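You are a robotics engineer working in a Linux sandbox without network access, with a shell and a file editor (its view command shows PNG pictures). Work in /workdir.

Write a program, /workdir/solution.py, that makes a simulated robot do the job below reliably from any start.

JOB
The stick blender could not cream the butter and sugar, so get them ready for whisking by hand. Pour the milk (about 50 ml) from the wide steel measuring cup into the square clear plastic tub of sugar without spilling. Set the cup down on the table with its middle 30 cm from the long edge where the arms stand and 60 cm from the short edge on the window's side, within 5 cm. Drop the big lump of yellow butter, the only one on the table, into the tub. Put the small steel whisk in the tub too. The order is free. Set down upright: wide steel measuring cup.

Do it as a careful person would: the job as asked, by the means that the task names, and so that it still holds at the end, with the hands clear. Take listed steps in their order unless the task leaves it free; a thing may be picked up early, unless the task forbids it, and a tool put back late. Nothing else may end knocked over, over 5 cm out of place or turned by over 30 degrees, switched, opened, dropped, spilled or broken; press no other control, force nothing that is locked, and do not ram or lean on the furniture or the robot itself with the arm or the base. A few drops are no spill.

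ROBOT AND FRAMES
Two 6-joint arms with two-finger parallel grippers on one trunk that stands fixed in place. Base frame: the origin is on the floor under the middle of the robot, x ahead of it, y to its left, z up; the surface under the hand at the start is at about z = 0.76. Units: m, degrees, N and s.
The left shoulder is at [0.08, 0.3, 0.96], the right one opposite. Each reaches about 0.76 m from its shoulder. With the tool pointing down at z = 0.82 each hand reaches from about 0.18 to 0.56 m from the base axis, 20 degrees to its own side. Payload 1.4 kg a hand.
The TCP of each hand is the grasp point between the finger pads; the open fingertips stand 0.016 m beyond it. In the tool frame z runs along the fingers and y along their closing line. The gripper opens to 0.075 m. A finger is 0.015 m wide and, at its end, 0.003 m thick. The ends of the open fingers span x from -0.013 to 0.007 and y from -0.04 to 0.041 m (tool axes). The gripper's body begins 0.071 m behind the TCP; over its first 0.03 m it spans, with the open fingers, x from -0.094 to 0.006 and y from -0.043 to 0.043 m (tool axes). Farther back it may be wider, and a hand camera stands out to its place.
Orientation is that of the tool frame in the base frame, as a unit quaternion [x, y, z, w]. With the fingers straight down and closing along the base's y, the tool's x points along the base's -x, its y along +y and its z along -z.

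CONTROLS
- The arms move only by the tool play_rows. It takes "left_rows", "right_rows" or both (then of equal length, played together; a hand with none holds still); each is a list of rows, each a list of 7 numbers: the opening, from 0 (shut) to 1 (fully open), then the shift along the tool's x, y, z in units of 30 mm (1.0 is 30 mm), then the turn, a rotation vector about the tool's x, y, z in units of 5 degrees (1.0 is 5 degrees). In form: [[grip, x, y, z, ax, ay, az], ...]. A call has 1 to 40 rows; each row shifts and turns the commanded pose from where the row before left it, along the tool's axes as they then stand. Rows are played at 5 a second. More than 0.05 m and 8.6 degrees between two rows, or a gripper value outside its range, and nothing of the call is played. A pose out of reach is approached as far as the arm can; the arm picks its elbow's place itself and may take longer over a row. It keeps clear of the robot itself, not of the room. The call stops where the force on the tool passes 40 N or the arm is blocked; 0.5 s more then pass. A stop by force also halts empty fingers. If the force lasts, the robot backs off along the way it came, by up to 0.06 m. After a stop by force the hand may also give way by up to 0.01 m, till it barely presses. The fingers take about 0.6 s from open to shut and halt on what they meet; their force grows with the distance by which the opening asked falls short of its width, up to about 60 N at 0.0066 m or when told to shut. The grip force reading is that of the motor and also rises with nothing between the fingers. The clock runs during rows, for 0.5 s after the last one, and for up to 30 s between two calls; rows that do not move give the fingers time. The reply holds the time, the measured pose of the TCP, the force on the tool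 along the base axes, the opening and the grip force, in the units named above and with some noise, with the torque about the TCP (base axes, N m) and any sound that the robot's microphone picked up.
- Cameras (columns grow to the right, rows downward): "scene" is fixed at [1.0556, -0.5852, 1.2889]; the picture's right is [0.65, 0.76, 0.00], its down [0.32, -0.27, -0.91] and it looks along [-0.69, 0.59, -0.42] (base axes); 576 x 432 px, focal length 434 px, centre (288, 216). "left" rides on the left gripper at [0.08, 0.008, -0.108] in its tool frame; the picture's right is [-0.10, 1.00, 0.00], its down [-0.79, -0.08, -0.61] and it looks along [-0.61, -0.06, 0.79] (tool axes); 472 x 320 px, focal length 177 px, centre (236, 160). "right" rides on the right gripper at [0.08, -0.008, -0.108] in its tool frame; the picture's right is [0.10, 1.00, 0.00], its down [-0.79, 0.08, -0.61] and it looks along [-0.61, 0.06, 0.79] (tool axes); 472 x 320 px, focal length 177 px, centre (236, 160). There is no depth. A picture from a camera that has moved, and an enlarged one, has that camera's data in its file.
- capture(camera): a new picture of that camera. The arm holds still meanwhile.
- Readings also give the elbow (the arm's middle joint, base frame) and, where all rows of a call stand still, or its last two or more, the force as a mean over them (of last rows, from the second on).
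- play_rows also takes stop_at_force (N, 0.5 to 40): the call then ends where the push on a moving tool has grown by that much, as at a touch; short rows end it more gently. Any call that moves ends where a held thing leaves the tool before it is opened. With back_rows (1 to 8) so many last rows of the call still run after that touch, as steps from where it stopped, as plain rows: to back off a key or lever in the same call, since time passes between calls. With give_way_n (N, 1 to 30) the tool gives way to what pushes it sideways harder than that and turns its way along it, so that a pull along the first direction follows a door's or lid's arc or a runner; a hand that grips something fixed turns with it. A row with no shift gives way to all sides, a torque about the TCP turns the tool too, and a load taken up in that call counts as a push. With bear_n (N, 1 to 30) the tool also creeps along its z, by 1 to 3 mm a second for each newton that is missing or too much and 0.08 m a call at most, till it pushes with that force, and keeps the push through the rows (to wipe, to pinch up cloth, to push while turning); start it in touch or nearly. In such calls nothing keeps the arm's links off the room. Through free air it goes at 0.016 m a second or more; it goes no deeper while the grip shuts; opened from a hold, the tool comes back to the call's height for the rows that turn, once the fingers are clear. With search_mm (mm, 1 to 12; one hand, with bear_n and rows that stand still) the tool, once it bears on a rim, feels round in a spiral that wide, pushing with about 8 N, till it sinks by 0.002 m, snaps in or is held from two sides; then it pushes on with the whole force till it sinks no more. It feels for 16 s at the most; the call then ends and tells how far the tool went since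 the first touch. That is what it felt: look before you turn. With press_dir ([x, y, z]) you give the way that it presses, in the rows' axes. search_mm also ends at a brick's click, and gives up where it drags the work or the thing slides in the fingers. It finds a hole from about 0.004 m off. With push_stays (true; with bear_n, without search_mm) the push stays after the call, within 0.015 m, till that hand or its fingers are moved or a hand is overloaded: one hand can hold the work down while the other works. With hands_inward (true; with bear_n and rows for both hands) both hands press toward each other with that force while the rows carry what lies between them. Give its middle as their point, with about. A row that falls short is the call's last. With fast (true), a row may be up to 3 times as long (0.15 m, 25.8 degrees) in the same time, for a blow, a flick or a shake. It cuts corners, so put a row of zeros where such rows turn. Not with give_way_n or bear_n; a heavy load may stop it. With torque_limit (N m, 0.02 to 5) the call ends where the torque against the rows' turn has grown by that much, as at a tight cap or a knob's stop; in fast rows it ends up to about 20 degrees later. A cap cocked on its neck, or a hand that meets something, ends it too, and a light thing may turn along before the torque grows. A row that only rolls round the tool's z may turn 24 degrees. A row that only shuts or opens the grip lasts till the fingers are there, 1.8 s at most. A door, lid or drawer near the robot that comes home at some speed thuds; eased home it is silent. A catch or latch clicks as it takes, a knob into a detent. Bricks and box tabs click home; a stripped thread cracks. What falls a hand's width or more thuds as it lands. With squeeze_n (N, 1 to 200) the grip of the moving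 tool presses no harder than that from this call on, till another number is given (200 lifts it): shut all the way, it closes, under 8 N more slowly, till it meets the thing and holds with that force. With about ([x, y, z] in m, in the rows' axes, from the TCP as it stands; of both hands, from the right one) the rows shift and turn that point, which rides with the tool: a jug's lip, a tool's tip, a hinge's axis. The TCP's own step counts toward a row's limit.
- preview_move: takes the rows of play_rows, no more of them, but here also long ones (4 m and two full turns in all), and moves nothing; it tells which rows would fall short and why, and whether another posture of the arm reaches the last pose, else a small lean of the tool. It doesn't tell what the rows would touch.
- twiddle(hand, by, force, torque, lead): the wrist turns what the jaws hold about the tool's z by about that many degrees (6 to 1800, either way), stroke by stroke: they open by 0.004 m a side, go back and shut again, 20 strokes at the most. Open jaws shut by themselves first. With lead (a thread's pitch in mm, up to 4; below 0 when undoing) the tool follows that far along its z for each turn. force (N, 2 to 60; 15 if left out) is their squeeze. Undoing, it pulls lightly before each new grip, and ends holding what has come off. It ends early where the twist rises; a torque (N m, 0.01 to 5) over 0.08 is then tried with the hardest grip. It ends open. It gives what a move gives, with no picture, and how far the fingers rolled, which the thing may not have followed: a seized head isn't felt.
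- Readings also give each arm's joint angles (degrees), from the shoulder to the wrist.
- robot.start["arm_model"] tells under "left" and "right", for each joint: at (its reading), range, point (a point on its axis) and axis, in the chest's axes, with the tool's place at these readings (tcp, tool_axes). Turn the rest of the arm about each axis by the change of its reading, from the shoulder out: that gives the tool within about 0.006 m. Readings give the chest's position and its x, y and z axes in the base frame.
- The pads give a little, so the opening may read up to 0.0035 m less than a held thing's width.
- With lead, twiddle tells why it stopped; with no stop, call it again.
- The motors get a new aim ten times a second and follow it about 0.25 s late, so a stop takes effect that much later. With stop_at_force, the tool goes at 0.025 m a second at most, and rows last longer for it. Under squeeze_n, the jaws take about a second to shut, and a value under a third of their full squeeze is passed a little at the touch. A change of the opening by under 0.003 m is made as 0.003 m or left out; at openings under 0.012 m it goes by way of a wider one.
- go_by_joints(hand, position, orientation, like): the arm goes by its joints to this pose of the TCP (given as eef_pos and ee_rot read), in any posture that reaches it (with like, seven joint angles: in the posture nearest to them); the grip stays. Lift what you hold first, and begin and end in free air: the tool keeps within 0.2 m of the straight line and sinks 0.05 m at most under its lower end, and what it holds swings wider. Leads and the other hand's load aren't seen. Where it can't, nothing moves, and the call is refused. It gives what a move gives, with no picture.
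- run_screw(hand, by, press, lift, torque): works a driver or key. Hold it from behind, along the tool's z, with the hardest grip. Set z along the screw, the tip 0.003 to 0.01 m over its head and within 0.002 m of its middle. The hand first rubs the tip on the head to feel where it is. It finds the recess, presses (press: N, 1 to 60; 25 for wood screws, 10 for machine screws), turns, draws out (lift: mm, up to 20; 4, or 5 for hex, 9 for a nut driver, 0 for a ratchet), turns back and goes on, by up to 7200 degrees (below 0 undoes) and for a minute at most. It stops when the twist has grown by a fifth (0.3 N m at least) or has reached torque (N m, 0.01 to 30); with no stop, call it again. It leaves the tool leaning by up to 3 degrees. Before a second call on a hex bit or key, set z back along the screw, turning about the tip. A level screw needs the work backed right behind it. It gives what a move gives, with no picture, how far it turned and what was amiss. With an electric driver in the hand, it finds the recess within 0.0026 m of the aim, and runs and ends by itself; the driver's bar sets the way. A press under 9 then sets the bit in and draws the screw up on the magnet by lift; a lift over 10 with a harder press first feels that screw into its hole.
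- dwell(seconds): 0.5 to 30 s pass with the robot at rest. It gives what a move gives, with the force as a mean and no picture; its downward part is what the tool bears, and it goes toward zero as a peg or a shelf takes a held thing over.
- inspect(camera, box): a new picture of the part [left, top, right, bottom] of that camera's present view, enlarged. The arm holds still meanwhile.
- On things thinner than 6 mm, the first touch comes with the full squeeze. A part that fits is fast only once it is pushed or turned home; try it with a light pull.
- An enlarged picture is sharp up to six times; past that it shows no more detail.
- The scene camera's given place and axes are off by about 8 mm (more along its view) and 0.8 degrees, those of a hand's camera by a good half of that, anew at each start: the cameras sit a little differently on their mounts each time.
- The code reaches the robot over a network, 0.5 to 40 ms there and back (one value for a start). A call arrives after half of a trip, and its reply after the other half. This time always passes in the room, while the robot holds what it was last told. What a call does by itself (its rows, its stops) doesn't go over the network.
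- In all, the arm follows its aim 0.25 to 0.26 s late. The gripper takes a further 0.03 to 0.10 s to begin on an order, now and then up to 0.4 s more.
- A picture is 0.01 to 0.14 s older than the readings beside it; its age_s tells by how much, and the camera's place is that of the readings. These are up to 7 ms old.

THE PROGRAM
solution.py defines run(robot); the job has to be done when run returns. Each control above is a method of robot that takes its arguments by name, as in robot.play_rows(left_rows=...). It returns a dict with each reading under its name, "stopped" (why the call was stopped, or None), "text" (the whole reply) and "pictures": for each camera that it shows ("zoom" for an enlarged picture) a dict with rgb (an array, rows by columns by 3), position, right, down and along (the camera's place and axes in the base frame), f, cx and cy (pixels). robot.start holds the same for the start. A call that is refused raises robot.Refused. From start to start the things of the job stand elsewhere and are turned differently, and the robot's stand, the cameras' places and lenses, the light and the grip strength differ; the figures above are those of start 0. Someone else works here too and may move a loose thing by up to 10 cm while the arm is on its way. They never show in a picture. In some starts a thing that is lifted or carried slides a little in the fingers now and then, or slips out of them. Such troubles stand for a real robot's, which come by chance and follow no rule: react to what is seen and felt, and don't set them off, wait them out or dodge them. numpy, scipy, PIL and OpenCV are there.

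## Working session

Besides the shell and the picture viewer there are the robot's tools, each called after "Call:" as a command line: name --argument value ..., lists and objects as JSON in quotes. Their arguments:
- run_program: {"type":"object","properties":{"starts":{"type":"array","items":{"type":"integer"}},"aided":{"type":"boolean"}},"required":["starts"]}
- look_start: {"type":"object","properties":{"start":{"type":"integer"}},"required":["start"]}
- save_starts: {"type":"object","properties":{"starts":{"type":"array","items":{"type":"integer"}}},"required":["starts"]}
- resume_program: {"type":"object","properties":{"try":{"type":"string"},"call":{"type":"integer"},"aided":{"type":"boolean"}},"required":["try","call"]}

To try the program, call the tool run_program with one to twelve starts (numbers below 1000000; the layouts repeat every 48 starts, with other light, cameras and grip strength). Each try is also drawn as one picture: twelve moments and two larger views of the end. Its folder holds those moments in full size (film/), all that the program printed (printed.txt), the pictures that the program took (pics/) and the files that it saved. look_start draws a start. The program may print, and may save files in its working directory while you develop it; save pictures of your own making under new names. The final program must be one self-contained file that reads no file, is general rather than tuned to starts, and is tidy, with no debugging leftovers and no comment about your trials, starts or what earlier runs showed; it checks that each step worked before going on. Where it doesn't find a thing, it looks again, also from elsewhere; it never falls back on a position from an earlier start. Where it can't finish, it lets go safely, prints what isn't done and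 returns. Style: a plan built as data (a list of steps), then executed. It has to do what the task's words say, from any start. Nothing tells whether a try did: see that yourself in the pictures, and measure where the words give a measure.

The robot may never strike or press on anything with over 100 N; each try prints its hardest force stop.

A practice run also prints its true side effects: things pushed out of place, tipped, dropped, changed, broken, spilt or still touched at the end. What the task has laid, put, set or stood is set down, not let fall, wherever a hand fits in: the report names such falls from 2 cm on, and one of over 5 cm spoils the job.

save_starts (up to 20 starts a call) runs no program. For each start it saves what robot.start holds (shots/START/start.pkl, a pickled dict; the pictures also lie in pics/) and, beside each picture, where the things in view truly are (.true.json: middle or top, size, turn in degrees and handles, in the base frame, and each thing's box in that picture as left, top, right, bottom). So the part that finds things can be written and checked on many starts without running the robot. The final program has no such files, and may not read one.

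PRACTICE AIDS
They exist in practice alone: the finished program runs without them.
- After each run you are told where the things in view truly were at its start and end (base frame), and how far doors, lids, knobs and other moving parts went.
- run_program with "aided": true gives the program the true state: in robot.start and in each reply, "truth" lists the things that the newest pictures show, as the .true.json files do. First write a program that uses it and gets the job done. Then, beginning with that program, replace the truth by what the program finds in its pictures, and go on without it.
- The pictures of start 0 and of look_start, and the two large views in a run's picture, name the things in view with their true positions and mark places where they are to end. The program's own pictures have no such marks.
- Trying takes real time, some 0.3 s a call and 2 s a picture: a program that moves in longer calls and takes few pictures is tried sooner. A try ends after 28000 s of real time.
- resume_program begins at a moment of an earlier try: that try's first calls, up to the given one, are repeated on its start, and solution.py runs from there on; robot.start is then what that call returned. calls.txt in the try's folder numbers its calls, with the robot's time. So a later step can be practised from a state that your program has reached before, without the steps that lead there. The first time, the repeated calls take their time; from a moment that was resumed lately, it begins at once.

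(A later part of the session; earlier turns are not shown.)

```bash
cd /workdir && ls && wc -l src/*.py && cat dev/build.sh && cat src/a_geometry.py
```

```text
__pycache__
dev
pics
runs
shots
solution.py
src
start0
v
  209 src/a_geometry.py
  378 src/b_seeing.py
  306 src/c_planning.py
   97 src/d_motion.py
  526 src/e_job.py
 1516 total
cd /workdir; cat src/*.py > solution.py; [ "$1" = log ] && cat dev/logger.py >> solution.py; python3 -m py_compile solution.py; wc -l solution.py
"""Butter, milk and whisk into the tub of sugar; the measuring cup onto its place.

Lengths are in metres, angles in degrees, poses are 4x4 matrices in the base frame.
"""
from collections import namedtuple
from contextlib import suppress
from functools import partial

import cv2
import numpy as np
from scipy import ndimage
from scipy.spatial.transform import Rotation

TABLE = 0.76
SIDES = ("left", "right")
OTHER = {"left": "right", "right": "left"}
OUTWARD = {"left": 1.0, "right": -1.0}


class Trouble(Exception):
    """A step did not work out."""


# ---------------------------------------------------------------- poses

def shift(x=0.0, y=0.0, z=0.0):
    offset = np.stack(np.broadcast_arrays(x, y, z), -1)
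    pose = np.zeros(offset.shape[:-1] + (4, 4)) + np.eye(4)
    pose[..., :3, 3] = offset
    return pose


def turn(axis, degrees):
    angle = np.radians(degrees)
    i, j = {"x": (1, 2), "y": (2, 0), "z": (0, 1)}[axis]
    pose = np.zeros(np.shape(angle) + (4, 4)) + np.eye(4)
    pose[..., i, i] = pose[..., j, j] = np.cos(angle)
    pose[..., j, i] = np.sin(angle)
    pose[..., i, j] = -np.sin(angle)
    return pose


def on_table(x, y, yaw=0.0):
    return shift(x, y, TABLE) @ turn("z", yaw)


def place_of(pose):
    return pose[..., :3, 3]


def yaw_of(pose):
    return np.degrees(np.arctan2(pose[..., 1, 0], pose[..., 0, 0]))


def lying(pose):
    """The pose on the table straight below."""
    return on_table(*place_of(pose)[:2], yaw_of(pose))


def is_level(pose):
    return pose[2, 2] > 0.98


def apply(pose, points):
    """Points (k, 3) in the frames of poses (..., 4, 4), as base points (..., k, 3)."""
    return np.asarray(points) @ np.swapaxes(pose[..., :3, :3], -1, -2) + pose[..., None, :3, 3]


def inverse(pose):
    return np.linalg.inv(pose)


def wrap(degrees, period=360.0):
    return (degrees + period / 2) % period - period / 2


def gap(a, b):
    """The distance and the angle between two poses."""
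    angle = Rotation.from_matrix(a[:3, :3].T @ b[:3, :3]).magnitude()
    return np.linalg.norm(place_of(a) - place_of(b)), np.degrees(angle)


def between(a, b, fractions):
    """Poses on the straight way from a to b."""
    fractions = np.asarray(fractions, float)[:, None]
    spin = Rotation.from_matrix(a[:3, :3].T @ b[:3, :3]).as_rotvec()
    poses = shift(*(place_of(a) + fractions * (place_of(b) - place_of(a))).T)
    poses[:, :3, :3] = a[:3, :3] @ Rotation.from_rotvec(fractions * spin).as_matrix()
    return poses


def mesh(*axes):
    """All combinations of the values, one flat array for each axis."""
    return [a.ravel() for a in np.meshgrid(*[np.asarray(a, float) for a in axes], indexing="ij")]


def pointing(azimuth, lean):
    """A tool that leans from straight down toward an azimuth, with its camera trailing."""
    return turn("z", azimuth) @ turn("y", 180.0 - np.asarray(lean))


# ---------------------------------------------------------------- the arms

JOINT_LOW = np.array([-140.0, -88.0, -88.0, -88.0, -88.0, -118.0])
JOINT_HIGH = np.array([140.0, 118.0, 85.0, 88.0, 88.0, 118.0])
SHOULDER_OUT, UPPER_ARM, FOREARM, FOREARM_UP, WRIST, HAND, HAND_CRANK = (
    0.02, 0.264, 0.245, 0.06, 0.074, 0.1663, 0.044)
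FULL_OPENING = 0.075
CAMERA_IN_TOOL = np.array([0.08, 0.0, -0.108])


def arm_base(side):
    return np.array([0.06, 0.3 * OUTWARD[side], 0.96])


def arm_frames(side, joints):
    """The frames of the elbow, the forearm's end, the wrist and the tool."""
    q = np.moveaxis(np.asarray(joints, float), -1, 0)
    elbow = (shift(*arm_base(side)) @ turn("z", q[0]) @ shift(x=SHOULDER_OUT)
             @ turn("y", q[1]) @ shift(z=UPPER_ARM))
    forearm = elbow @ turn("y", q[2]) @ shift(FOREARM, 0, FOREARM_UP)
    wrist = forearm @ turn("y", q[3]) @ shift(x=WRIST)
    tool = wrist @ turn("z", q[4]) @ turn("x", q[5]) @ shift(HAND, 0, -HAND_CRANK) @ turn("y", 90)
    return elbow, forearm, wrist, tool


def joints_for(side, tool):
    """The joint angles for tool poses, and by how many degrees they keep off their limits."""
    x, y, z = (tool[..., :3, k] for k in range(3))
    wrist = place_of(tool) - HAND * z - HAND_CRANK * x - arm_base(side)
    swing = np.arctan2(wrist[..., 1], wrist[..., 0])
    c, s = np.cos(swing), np.sin(swing)
    pitch = np.arctan2(-z[..., 2], c * z[..., 0] + s * z[..., 1])
    pitch = np.where(pitch < -np.pi / 2, pitch + 2 * np.pi, pitch)
    sideways = np.arcsin(np.clip(c * z[..., 1] - s * z[..., 0], -1, 1))
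    up = np.stack([c * np.sin(pitch), s * np.sin(pitch), np.cos(pitch)], -1)
    roll = np.arctan2((up * y).sum(-1), -(up * x).sum(-1))
    out = np.hypot(wrist[..., 0], wrist[..., 1]) - SHOULDER_OUT - WRIST * np.cos(pitch)
    height = wrist[..., 2] + WRIST * np.sin(pitch)
    reach, lower = np.hypot(out, height), np.hypot(FOREARM, FOREARM_UP)
    bend = np.arccos(np.clip((reach**2 - UPPER_ARM**2 - lower**2) / (2 * UPPER_ARM * lower), -1, 1))
    shoulder = np.arctan2(out, height) - np.arctan2(lower * np.sin(bend), UPPER_ARM + lower * np.cos(bend))
    elbow = bend - np.arctan2(FOREARM, FOREARM_UP)
    joints = np.degrees(np.stack([swing, shoulder, elbow, pitch - shoulder - elbow, sideways, roll], -1))
    stretch = np.degrees(bend) - 22 - 1000 * np.maximum(0, reach - UPPER_ARM - lower)
    spare = np.minimum(joints - JOINT_LOW, JOINT_HIGH - joints)
    spare[..., 4] -= 12
    return joints, np.minimum(spare.min(-1), stretch)


def hand_balls(opening):
    """The hand as balls (x, y, z, radius) in the tool frame; the first four are the finger ends."""
    finger = [(-0.003, 0.002, 0.009, 0.007), (-0.006, 0.003, -0.005, 0.010), (-0.004, 0.006, -0.022, 0.010),
              (-0.024, 0.006, -0.016, 0.010), (-0.006, 0.011, -0.043, 0.015), (-0.034, 0.011, -0.038, 0.015),
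              (-0.060, 0.011, -0.044, 0.015), (-0.087, 0.011, -0.056, 0.015)]
    balls = [(x, sign * (opening / 2 + y), z, r) for x, y, z, r in finger for sign in (1, -1)]
    balls += [(x, y, -0.073, 0.02) for x in (-0.01, -0.045, -0.082) for y in (-0.028, 0.028)]
    balls += [(-0.044, 0, -0.11, 0.035), (-0.044, 0, -0.166, 0.04), (-0.085, 0, -0.1, 0.02),
              (0.087, 0, -0.117, 0.02), (0.02, 0, -0.12, 0.008), (0.05, 0, -0.12, 0.008)]
    return np.array(balls)


def arm_balls(side, joints, opening):
    """The centres (..., k, 3) and radii (k) of the balls that cover hand, wrist and forearm."""
    elbow, forearm, wrist, tool = arm_frames(side, joints)
    hand = hand_balls(opening)
    links = [place_of(wrist @ shift(z=0.055))]
    links += [place_of(forearm) + f * (place_of(elbow) - place_of(forearm)) for f in (0, 0.3, 0.6, 1)]
    centres = np.concatenate([apply(tool, hand[:, :3]), np.stack(links, -2)], -2)
    return centres, np.r_[hand[:, 3], 0.043, 0.05, 0.04, 0.04, 0.055]


# ---------------------------------------------------------------- the things
# Each has its origin on the table. The cup's x runs toward its handle, the whisk's
# toward its wires and the butter's along its broad faces.

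CUP_RADIUS, CUP_HEIGHT = 0.029, 0.040
SLEEVE_FOOT, SLEEVE_TOP = np.array([0.040, 0, 0.053]), np.array([0.067, 0, 0.095])
TUB_HALF, TUB_FOOT_HALF, TUB_CORNER, TUB_HEIGHT, SUGAR_HEIGHT = 0.064, 0.048, 0.026, 0.142, 0.025
WHISK_END, WHISK_NECK, WHISK_BULB = (np.array(p) for p in (
    [-0.111, 0, 0.008], [-0.017, 0, 0.015], [0.085, 0, 0.023]))
BUTTER_ROUNDING = 0.012
BUTTER_CORNERS = np.array([(-15, -6, 11), (-15, 4, 11), (14, -7, 11), (14, 3, 12),
                           (-9, -3, 38), (-8, 5, 45), (9, 0, 44), (10, 4, 46)]) / 1000


def ball_chain(a, b, first, last, count):
    return np.linspace(np.r_[a, first], np.r_[b, last], count)


BALLS = {
    "cup": np.vstack([[(0.014 * np.cos(a), 0.014 * np.sin(a), z, 0.016)
                       for a in np.arange(6) * np.pi / 3 for z in (0.013, 0.028)],
                      ball_chain(SLEEVE_FOOT, SLEEVE_TOP, 0.008, 0.008, 4)]),
    "butter": np.array([(-0.01, 0, 0.021, 0.023), (0.01, 0, 0.021, 0.023), (0, 0, 0.039, 0.021)]),
    "whisk": np.vstack([ball_chain(WHISK_END, WHISK_NECK, 0.008, 0.008, 6),
                        ball_chain(WHISK_NECK, WHISK_BULB, 0.005, 0.023, 6)[1:]]),
    "whisk in the tub": np.array([(0, 0, 0.13, 0.115)]),
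}


def tub_distance(tub, points):
    """From points to the tub's wall."""
    local = (points - place_of(tub)) @ tub[:3, :3]
    height = local[..., 2]
    half = np.interp(height, [0, TUB_HEIGHT - 0.015], [TUB_FOOT_HALF, TUB_HALF - 0.003])
    corner = np.abs(local[..., :2]) - (half - TUB_CORNER)[..., None]
    outside = np.linalg.norm(np.maximum(corner, 0), axis=-1) + np.minimum(corner.max(-1), 0) - TUB_CORNER
    return np.hypot(outside, np.maximum(0, height - TUB_HEIGHT)) - 0.003
```

```bash
cd /workdir && cat src/b_seeing.py
```

```text
# ---------------------------------------------------------------- seeing
# A thing is found by laying its outline and colours over a picture at many poses.

Sighting = namedtuple("Sighting", "pose score eye look")
Part = namedtuple("Part", "cue weight points along", defaults=[None])


def blurred(image, sigma):
    return cv2.GaussianBlur(image, (0, 0), sigma)


def ramp(values, zero, one):
    return np.clip((values - zero) / (one - zero), 0, 1)


def unit(vectors):
    return vectors / (np.linalg.norm(vectors, axis=-1, keepdims=True) + 1e-9)


class View:
    """A picture with its camera; covers are point sets whose hulls block the view."""

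    def __init__(self, picture, covers=()):
        self.rgb = picture["rgb"].astype(np.float32)
        self.eye = np.array(picture["position"], float)
        self.camera = shift(*self.eye)
        self.camera[:3, :3] = Rotation.from_matrix(np.array([picture[k] for k in ("right", "down", "along")]).T).as_matrix()
        self.focal, self.centre = picture["f"], np.array([picture["cx"], picture["cy"]]) - 0.5
        self.size = np.array(self.rgb.shape[1::-1])
        self.free = np.ones(self.rgb.shape[:2], np.float32)
        for points in covers:
            self.cover(points)
        red, green, blue = np.moveaxis(blurred(self.rgb, 0.8) + 4, -1, 0)
        self.brightness = np.maximum(red, blue)
        self.warmth = (red - blue) / self.brightness
        self.hue = (green - blue) / np.maximum(red - blue, 1)
        self.cached = {}

    def cover(self, points):
        pixels, depth = self.project(points)
        if depth.min() > 0.005:
            cv2.fillConvexPoly(self.free, cv2.convexHull(pixels.astype(np.int32)), 0)

    def project(self, points):
        local = (points - self.eye) @ self.camera[:3, :3]
        return self.centre + self.focal * local[..., :2] / np.maximum(local[..., 2:], 1e-3), local[..., 2]

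    def sample(self, image, pixels):
        """An image's values at pixels (..., 2); zero outside."""
        flat = pixels.reshape(-1, 2).astype(np.float32)
        grid = np.resize(flat, (len(flat) // 1000 + 1, 1000, 2))
        values = cv2.remap(image, grid, None, cv2.INTER_LINEAR).reshape(-1, *image.shape[2:])
        return values[:len(flat)].reshape(pixels.shape[:-1] + image.shape[2:])

    def at(self, image, points):
        return self.sample(image, self.project(points)[0])

    def cue(self, name, level):
        """A map of one kind of evidence, at a coarseness of 2**level pixels."""
        if (name, level) not in self.cached:
            self.cached[name, level] = self.compute(name, 2.0**level).astype(np.float32)
        return self.cached[name, level]

    def compute(self, name, scale):
        if name == "slopes":
            dy, dx = np.gradient(blurred(np.log(self.rgb + 20), 0.6 + 0.4 * scale), axis=(0, 1))
            tensor = np.stack([dy * dy - dx * dx, -2 * dx * dy, dx * dx + dy * dy], -1).mean(-2)
            return tensor * (0.6 + 0.4 * scale) ** 2
        if name in ("edge", "busy"):
            tensor = blurred(self.cue("slopes", int(scale > 2)), 0.6 * scale)
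            energy = tensor[..., 2]
            grain = 4 * np.percentile(energy, 25) + 0.012**2
            if name == "busy":
                return energy / (energy + 3 * grain)
            return tensor[..., :2] / ((energy + blurred(energy, 2 * scale)) / 2 + grain)[..., None]
        if name == "sheen":
            blue = blurred(self.rgb[..., 2], 0.6)
            reach = min(60, int(0.032 * self.focal / max(self.eye[2] - TABLE, 0.15)))
            ground = cv2.medianBlur(blue.astype(np.uint8), 2 * reach + 1)
            return blurred(ramp(np.log((blue + 20) / (ground + 20.0)), 0.04, 0.3), 0.5 * scale)
        hue, warmth, brightness = self.hue, self.warmth, self.brightness
        if name == "wood":
            likeness = ramp(hue, 0.0, 0.1) * ramp(hue, 0.6, 0.53) * ramp(warmth, 0.1, 0.22) * ramp(brightness, 55, 80)
        elif name == "yellow":
            wood = np.clip(np.median(np.r_[0.37, hue[(warmth > 0.3) & (brightness > 70)]]), 0.33, 0.42)
            likeness = ramp(hue, wood + 0.09, wood + 0.17) * ramp(hue, 1.2, 1.05) * ramp(warmth, 0.08, 0.18)
        elif name == "pale":
            likeness = ramp(np.abs(warmth), 0.42, 0.22) * ramp(brightness, 45, 75) * ramp(hue * np.maximum(warmth, 0.01), 0.3, 0.15)
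        else:
            likeness = ramp(brightness, 110, 70) * ramp(warmth * brightness, 45, 20)
        return blurred(likeness, 0.5 * scale)


def ring(radius, height, count):
    """Points on a level circle, and its directions there."""
    x, y = np.moveaxis(turn("z", np.arange(count) * 360 / count)[:, :3, :2], -1, 0)
    return radius * x + [0, 0, height], y


def rounded_square(half, height, count):
    """Points on the tub's wall at a height, and its directions there."""
    angle = np.radians(np.arange(count) * 360 / count + 4)
    rays = np.stack([np.cos(angle), np.sin(angle), 0 * angle], -1)
    points = half * rays / (np.abs(rays) ** 5).sum(-1, keepdims=True) ** 0.2
    return points + [0, 0, height], np.cross([0, 0, 1], rays * np.abs(rays) ** 3)


def flanks(eye, centres, along, offsets):
    """Points beside an axis as each eye (n, 3) sees it: (n, 2k, 3)."""
    sideways = unit(np.cross(along, centres - eye[:, None])) * np.reshape(offsets, (-1, 1))
    return np.concatenate([centres + sideways, centres - sideways], 1)


def silhouette(eye, corners, rounding, count):
    """The outline of a rounded block as each eye sees it: offsets from its middle, and directions."""
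    middle = corners.mean(0)
    ray = middle - eye
    first = unit(np.cross(ray, [0.01, 0.02, 1]))
    plane = np.stack([first, np.cross(unit(ray), first)], 1)
    shrink = 1 + ray @ (corners - middle).T / (ray * ray).sum(-1, keepdims=True)
    flat = (plane @ (corners - middle).T) / shrink[:, None]
    normals, spokes = (ring(1, 0, n)[0][:, :2] for n in (36, count))
    support = (normals @ flat).max(-1) + rounding
    nearness = (spokes @ normals.T).astype(np.float32) / support[:, None].astype(np.float32)
    offsets, facing = spokes / nearness.max(-1)[..., None], normals[nearness.argmax(-1)]
    return offsets @ plane, facing[..., ::-1] * [-1, 1] @ plane


def slab_outline(eye, middle, axes, count):
    """The outline of a slim rounded slab as each eye sees it: offsets from its middle, and directions."""
    ray = unit(middle - eye)[:, None]
    inward = unit(ray @ np.linalg.inv(axes))
    first = unit(np.cross(inward, [0.01, 0.02, 1]))
    cos, sin = ring(1, 0, count)[0].T[:2, :, None]
    normal = cos * first + sin * np.cross(inward, first)
    offsets = normal / np.sqrt(np.abs(normal) + 1e-9) / (np.abs(normal) ** 1.5).sum(-1, keepdims=True) ** (1 / 3)
    return offsets @ axes, np.cross(normal @ np.linalg.inv(axes).T, ray)


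def cup_parts(eye):
    up, across, handle = np.array([0, 0, 1.0]), np.array([0, 1.0, 0]), unit(SLEEVE_TOP - SLEEVE_FOOT)
    sleeve = np.linspace(SLEEVE_FOOT, SLEEVE_TOP, 7)[1:-1]
    block = np.array([0.0255 * handle, 0.0072 * across, 0.0038 * np.cross(handle, across)])
    outline, along = slab_outline(eye, sleeve[2], block, 16)
    steep = ramp(np.median(unit(eye - CUP_HEIGHT * up)[:, 2]), 0.2, 0.6)
    foot = turn("z", np.degrees(np.arctan2(eye[:, 1:2], eye[:, :1])) + np.linspace(-60, 60, 7))
    return [Part("edge", 0.6 + 0.3 * steep, *ring(CUP_RADIUS - 0.0003, CUP_HEIGHT, 24)),
            Part("edge", 0.5 - 0.3 * steep, flanks(eye, np.outer([0.01, 0.02, 0.03], up), up, CUP_RADIUS), up),
            Part("edge", 0.25 - 0.2 * steep, (CUP_RADIUS - 0.001) * foot[..., :3, 0], foot[..., :3, 1]),
            Part("edge", 0.6, sleeve[2] + outline, along),
            Part("dark", 0.8, sleeve),
            Part("dark", -0.5, flanks(eye, sleeve, handle, 0.014)),
            Part("pale", 0.6 * steep, ring(0.019, CUP_HEIGHT, 10)[0]),
            Part("pale", -0.4 * steep, ring(0.04, CUP_HEIGHT, 12)[0])]


def whisk_parts(eye):
    axis = unit(WHISK_BULB - WHISK_END)
    handle = np.linspace(WHISK_END, WHISK_NECK, 10)[1:-1]
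    wires = np.linspace(WHISK_NECK, WHISK_BULB, 8)[1:]
    spread = np.linspace(0.004, 0.021, 8)[1:]
    fan = np.concatenate([flanks(eye, wires, axis, share * spread) for share in (0.9, 0.35)], 1)
    beside = np.concatenate([flanks(eye, handle[::2], axis, 0.019), flanks(eye, wires, axis, spread + 0.013)], 1)
    ends, outward = np.array([WHISK_END, WHISK_BULB + 0.026 * axis])[:, None], np.array([-axis, axis])[:, None]
    beyond = flanks(eye, (ends + outward * [[0.008], [0.016]]).reshape(-1, 3), axis, 0.003)
    tip = flanks(eye, (ends - outward * [[0.004], [0.01]]).reshape(-1, 3), axis, [0.002, 0.002, 0.005, 0.013])
    return [Part("edge", 0.5, flanks(eye, handle, axis, 0.006), axis),
            Part("edge", 0.7, fan, fan - (WHISK_NECK - 0.02 * axis)),
            Part("sheen", 0.9, handle), Part("sheen", 0.9, fan), Part("sheen", 0.5, tip),
            Part("sheen", -0.5, flanks(eye, handle, axis, 0.012)), Part("sheen", -0.8, beside), Part("sheen", -0.6, beyond),
            Part("busy", -0.3, beside), Part("wood", 0.6, beside)]


def leaning_whisk_parts(eye):
    axis = unit(WHISK_BULB - WHISK_END)
    handle = np.linspace(WHISK_END, WHISK_NECK, 10)[1:-1]
    wires = np.linspace(WHISK_NECK, WHISK_BULB, 8)[1:]
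    fan = np.concatenate([flanks(eye, wires, axis, share * np.linspace(0.006, 0.021, 7)) for share in (0.9, 0.35)], 1)
    return [Part("edge", 0.5, flanks(eye, handle, axis, 0.0065), axis),
            Part("edge", 0.7, fan, fan - (WHISK_NECK - 0.02 * axis))]


def butter_parts(corners, eye):
    middle = corners.mean(0)
    outline, along = silhouette(eye, corners, BUTTER_ROUNDING, 20)
    return [Part("yellow", 1.4, middle + np.concatenate([0.8 * outline, 0.35 * outline[:, ::4]], 1)),
            Part("yellow", -1.0, middle + 1.25 * outline),
            Part("edge", 0.7, middle + outline, along),
            Part("busy", -0.5, middle + 0.35 * outline[:, ::4])]


def tub_parts(eye):
    return [Part("edge", 0.5, *rounded_square(TUB_HALF, 0.130, 32)),
            Part("edge", 0.5, *rounded_square(0.0595, TUB_HEIGHT, 32)),
            Part("sheen", 1.2, rounded_square(0.0615, 0.136, 32)[0]),
            Part("pale", 0.6, np.concatenate([rounded_square(0.036, z, 12)[0] for z in (0.008, 0.022)])),
            Part("wood", 0.4, rounded_square(0.07, 0.0, 12)[0])]


# Parts, the period of the turn, a cue that shows at an anchor point, a ball round it all,
# and the least score that counts.
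Look = namedtuple("Look", "parts period cue anchor middle radius least")
LOOKS = {
    "tub": [Look(tub_parts, 90, "pale", (0, 0, 0.02), (0, 0, 0.08), 0.125, 0.5)],
    "butter": [Look(partial(butter_parts, apply(turn("z", flip) @ rest, BUTTER_CORNERS)), 180, "yellow", middle, middle, 0.065, 0.7)
               for rest, middle in ((shift(), (0, 0, 0.027)), (shift(0, 0.027, 0.017) @ turn("x", 90), (0, 0, 0.017)))
               for flip in (0, 180)],
    "cup": [Look(cup_parts, 360, "dark", (0.053, 0, 0.074), (0.015, 0, 0.045), 0.08, 0.52)],
    "whisk": [Look(whisk_parts, 360, "sheen", (-0.03, 0, 0.014), (0, 0, 0.012), 0.14, 0.55)],
}
LEANING_WHISK = LOOKS["whisk"][0]._replace(parts=leaning_whisk_parts, least=0.4)


def agreement(view, look, poses, tolerance):
    """How well a thing at each of the poses agrees with a picture, from 0 to about 1."""
    local = (inverse(view.camera) @ poses).astype(np.float32)
    eye = inverse(local)[:, :3, 3]
    depth = max(np.median(local[:, 2, 3]), 0.08)
    level = int(np.clip(np.round(np.log2(tolerance * view.focal / depth)), 0, 4))
    total = shown = whole = 0.0
    for part in look.parts(eye):
        points = apply(local, part.points.astype(np.float32))
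        flat = points[..., :2] / np.maximum(points[..., 2:], 1e-3)
        pixels = view.centre + view.focal * flat
        seen, values = view.sample(view.free, pixels), view.sample(view.cue(part.cue, level), pixels)
        if part.along is not None:
            along = np.atleast_2d(part.along).astype(np.float32) @ np.swapaxes(local[:, :3, :3], 1, 2)
            dx, dy = np.moveaxis(along[..., :2] - flat * along[..., 2:], -1, 0)
            values = (values[..., 0] * (dx * dx - dy * dy) + values[..., 1] * 2 * dx * dy) / (dx * dx + dy * dy + 1e-12)
        total = total + part.weight * (values * seen).mean(-1)
        shown, whole = shown + max(part.weight, 0) * seen.mean(-1), whole + max(part.weight, 0)
    return total / np.maximum(0.85 * shown + 0.15 * whole, 0.6 * whole)


def refine(view, look, pose, yaw, swing, rng):
    """The best pose near a given one. It may slide along the line of sight, as the camera's aim is not exact."""
    ray = apply(pose, [look.anchor])[0] - view.eye
    slack = 0.006 + 0.035 * np.hypot(*ray[:2])
    axes = np.vstack([np.linalg.svd(ray[None])[2][1:], unit(ray)])
    mean, scatter = np.zeros(4), np.diag([0.005, 0.005, 0.04 * np.linalg.norm(ray), 5.0]) ** 2
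    for tolerance in np.geomspace(0.005, 0.0012, 10):
        trials = np.vstack([mean, rng.multivariate_normal(mean, scatter, 160)])
        poses = shift(*(trials[:, :3] @ axes).T) @ pose @ turn("z", trials[:, 3])
        scores = (agreement(view, look, poses, tolerance) - 0.01 * ((poses[:, 2, 3] - pose[2, 3]) / slack) ** 2
                  - 0.02 * (wrap(yaw_of(poses) - yaw) / swing) ** 2 * (swing < 45))
        best = np.argsort(-scores)[:16]
        scatter = 0.4 * scatter + 0.6 * np.cov(trials[best].T)
        mean = trials[best[:6]].mean(0)
    return Sighting(poses[best[0]], scores[best[0]], view.eye, look)


def search(view, look, around, radius, swing=180, count=4):
    """Fits of a thing within a radius and a swing of a pose, best first."""
    dx, dy = mesh(*[np.arange(-int(radius / 0.007), int(radius / 0.007) + 1) * 0.007] * 2)
    anchors = apply(around, [look.anchor])[0] + np.c_[dx, dy, 0 * dx][np.hypot(dx, dy) <= radius]
    if radius > 0.06:
        anchors = anchors[(view.at(view.cue(look.cue, 1) * view.free, anchors) > 0.3) & within_reach(anchors)]
    if not len(anchors):
        return []
    steps = min(swing, look.period / 2) // 10
    k, yaw = mesh(np.arange(len(anchors)), yaw_of(around) + 10 * np.arange(-steps, steps + 1))
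    poses = shift(*anchors[k.astype(int)].T) @ turn("z", yaw) @ shift(*-np.array(look.anchor))
    scores = np.concatenate([agreement(view, look, some, 0.005) for some in np.array_split(poses, len(poses) // 3000 + 1)])
    rng, fits = np.random.default_rng(0), []
    while len(fits) < count and scores.max() > 0:
        best = poses[np.argmax(scores)]
        fits.append(refine(view, look, best, yaw_of(around), swing, rng))
        same = np.linalg.norm(place_of(poses) - place_of(best), axis=-1) < min(0.025, radius / 2)
        scores[same & (np.abs(wrap(yaw_of(poses) - yaw_of(best), look.period)) < look.period / 9)] = 0
    return sorted(fits, key=lambda fit: -fit.score)


def grounded(sighting):
    """The pose at which the line of sight puts a thing on the table."""
    ray = apply(sighting.pose, [sighting.look.middle])[0] - sighting.eye
    return shift(*ray * (TABLE - sighting.pose[2, 3]) / min(ray[2], -0.05)) @ sighting.pose


def within_reach(points):
    x, y = points[..., 0], np.abs(points[..., 1])
    return (x > 0.18) & (y < 0.56) & (np.hypot(x - 0.06, y - 0.3) < 0.76)


def gripper_covers(tool, width):
    """The outlines of a hand's fingers and body, as point sets."""
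    def box(*sections):
        return np.array([(x, y, z) for xs, ys, z in sections for x in xs for y in ys])

    half = width / 2
    fingers = [box(((-0.012, 0.007), (s * (half - 0.002), s * (half + 0.004)), 0.018),
                   ((-0.094, 0.008), (s * half, s * (half + 0.028)), -0.06)) for s in (1, -1)]
    body = box(((-0.094, 0.008), (-0.05, 0.05), -0.055), ((-0.094, 0.008), (-0.05, 0.05), -0.1))
    return [apply(tool, points) for points in fingers + [body]]


def table_edge(view, inside, outward, span, length):
    """How far out the table ends, abreast of the camera, searched from a point on it; None if no edge shows."""
    offsets, slants = np.arange(0, span, 0.002), np.radians(np.arange(-8, 8.1, 0.5))
    lengths = np.linspace(-length / 2, length / 2, 50)
    outward = np.array([*outward, 0.0])
    inside, along = np.array([*inside, TABLE]), np.cross([0, 0, 1], outward)
    points = inside + offsets[:, None, None, None] * outward + lengths[:, None] * (along + slants[:, None, None] * outward)
    colour = blurred(np.log(view.rgb + 20), 0.7)
    sides = [points + sign * 0.004 * outward for sign in (1, -1)]
    step = np.linalg.norm(view.at(colour, sides[0]) - view.at(colour, sides[1]), axis=-1)
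    seen = np.minimum(view.at(view.free, sides[0]), view.at(view.free, sides[1])) > 0.99
    ranked, count = np.sort(np.where(seen, step, 9), -1), seen.sum(-1)
    strength = np.take_along_axis(ranked, count[..., None] // 4, -1)[..., 0] * (count >= 25)
    profile = strength.max(-1)
    strong = np.flatnonzero(profile > max(0.13, 0.45 * profile.max()))
    if not len(strong):
        return None
    best = strong[0] + np.argmax(profile[strong[0]:strong[0] + 5])
    return inside @ outward + offsets[best] + slants[np.argmax(strength[best])] * (view.eye - inside) @ along


class Clutter:
    """Whatever else stands on the table: the space through which no picture shows bare wood."""
    CELL, CORNER, SHAPE = 0.01, np.array([0.2, -0.75, TABLE]), (75, 160, 45)

    def __init__(self, views, room):
        cells = self.CORNER + self.CELL * np.moveaxis(np.indices(self.SHAPE), 0, -1)
        votes = 9.0 * (cells[..., 2] > TABLE + 0.27)
        for view in views:
            bare = (view.cue("wood", 0) > 0.7) & (view.warmth > 0.3) & (view.cue("sheen", 0) < 0.4)
            bare &= view.cue("slopes", 0)[..., 2] < 0.075**2
            reach = int(0.013 * view.focal)
            bare = cv2.erode(bare.astype(np.float32), np.ones((2 * reach + 1,) * 2))
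            votes += view.at((bare - 0.25) * view.free, cells)
        self.height = np.argmax(votes > 0.1, -1) * self.CELL
        ground = cells[:, :, 2]
        self.height[(ground[..., 0] < room.edge + 0.02) | (room.distance(ground) < 0.05)] = 0
        if "tub" in room.things:
            self.height[np.linalg.norm(ground - place_of(room.things["tub"]), axis=-1) < 0.1] = 0
        self.height = ndimage.grey_opening(self.height, 2)
        solid = (cells[..., 2] - TABLE < self.height[..., None]) & (self.height[..., None] > 0.015)
        self.field = ndimage.distance_transform_edt(~solid).astype(np.float32) * self.CELL if solid.any() else None

    def distance(self, points):
        if self.field is None:
            return np.inf
        index = np.clip(np.round((points - self.CORNER) / self.CELL).astype(int), 0, np.array(self.SHAPE) - 1)
        return self.field[index[..., 0], index[..., 1], index[..., 2]]


class Eyes:
    """The three cameras."""

    def __init__(self, robot, hands):
        self.robot, self.hands = robot, hands

    def view(self, camera, box=None):
        if box is None:
            picture = self.robot.capture(camera=camera)["pictures"][camera]
        else:
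            picture = self.robot.inspect(camera=camera, box=box)["pictures"]["zoom"]
        return View(picture, [cover for hand in self.hands.values() for cover in gripper_covers(hand.tool, hand.width)])

    def enlarge(self, camera, view, point, radius):
        """An enlarged picture of a ball round a point in a view."""
        pixel, depth = view.project(point)
        half = view.size * np.clip(view.focal * radius / max(depth, 0.01) / view.size[1], 0.08, 0.5)
        middle = np.clip(pixel, half, view.size - half)
        return self.view(camera, [int(v) for v in (*(middle - half), *(middle + half))])

    def sight(self, camera, view, name, around, radius):
        """Where a thing is in a view, if an enlarged picture bears it out; else None."""
        fits = [fit for look in LOOKS[name] for fit in search(view, look, around, radius)]
        for fit in sorted(fits, key=lambda fit: -fit.score)[:2]:
            look = fit.look
            if fit.score > 0.85 * look.least:
                close = self.enlarge(camera, view, apply(fit.pose, [look.middle])[0], look.radius)
                better = search(close, look, grounded(fit), 0.008, 45, 2)
                if better and better[0].score > look.least:
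                    return better[0]
        return None
```

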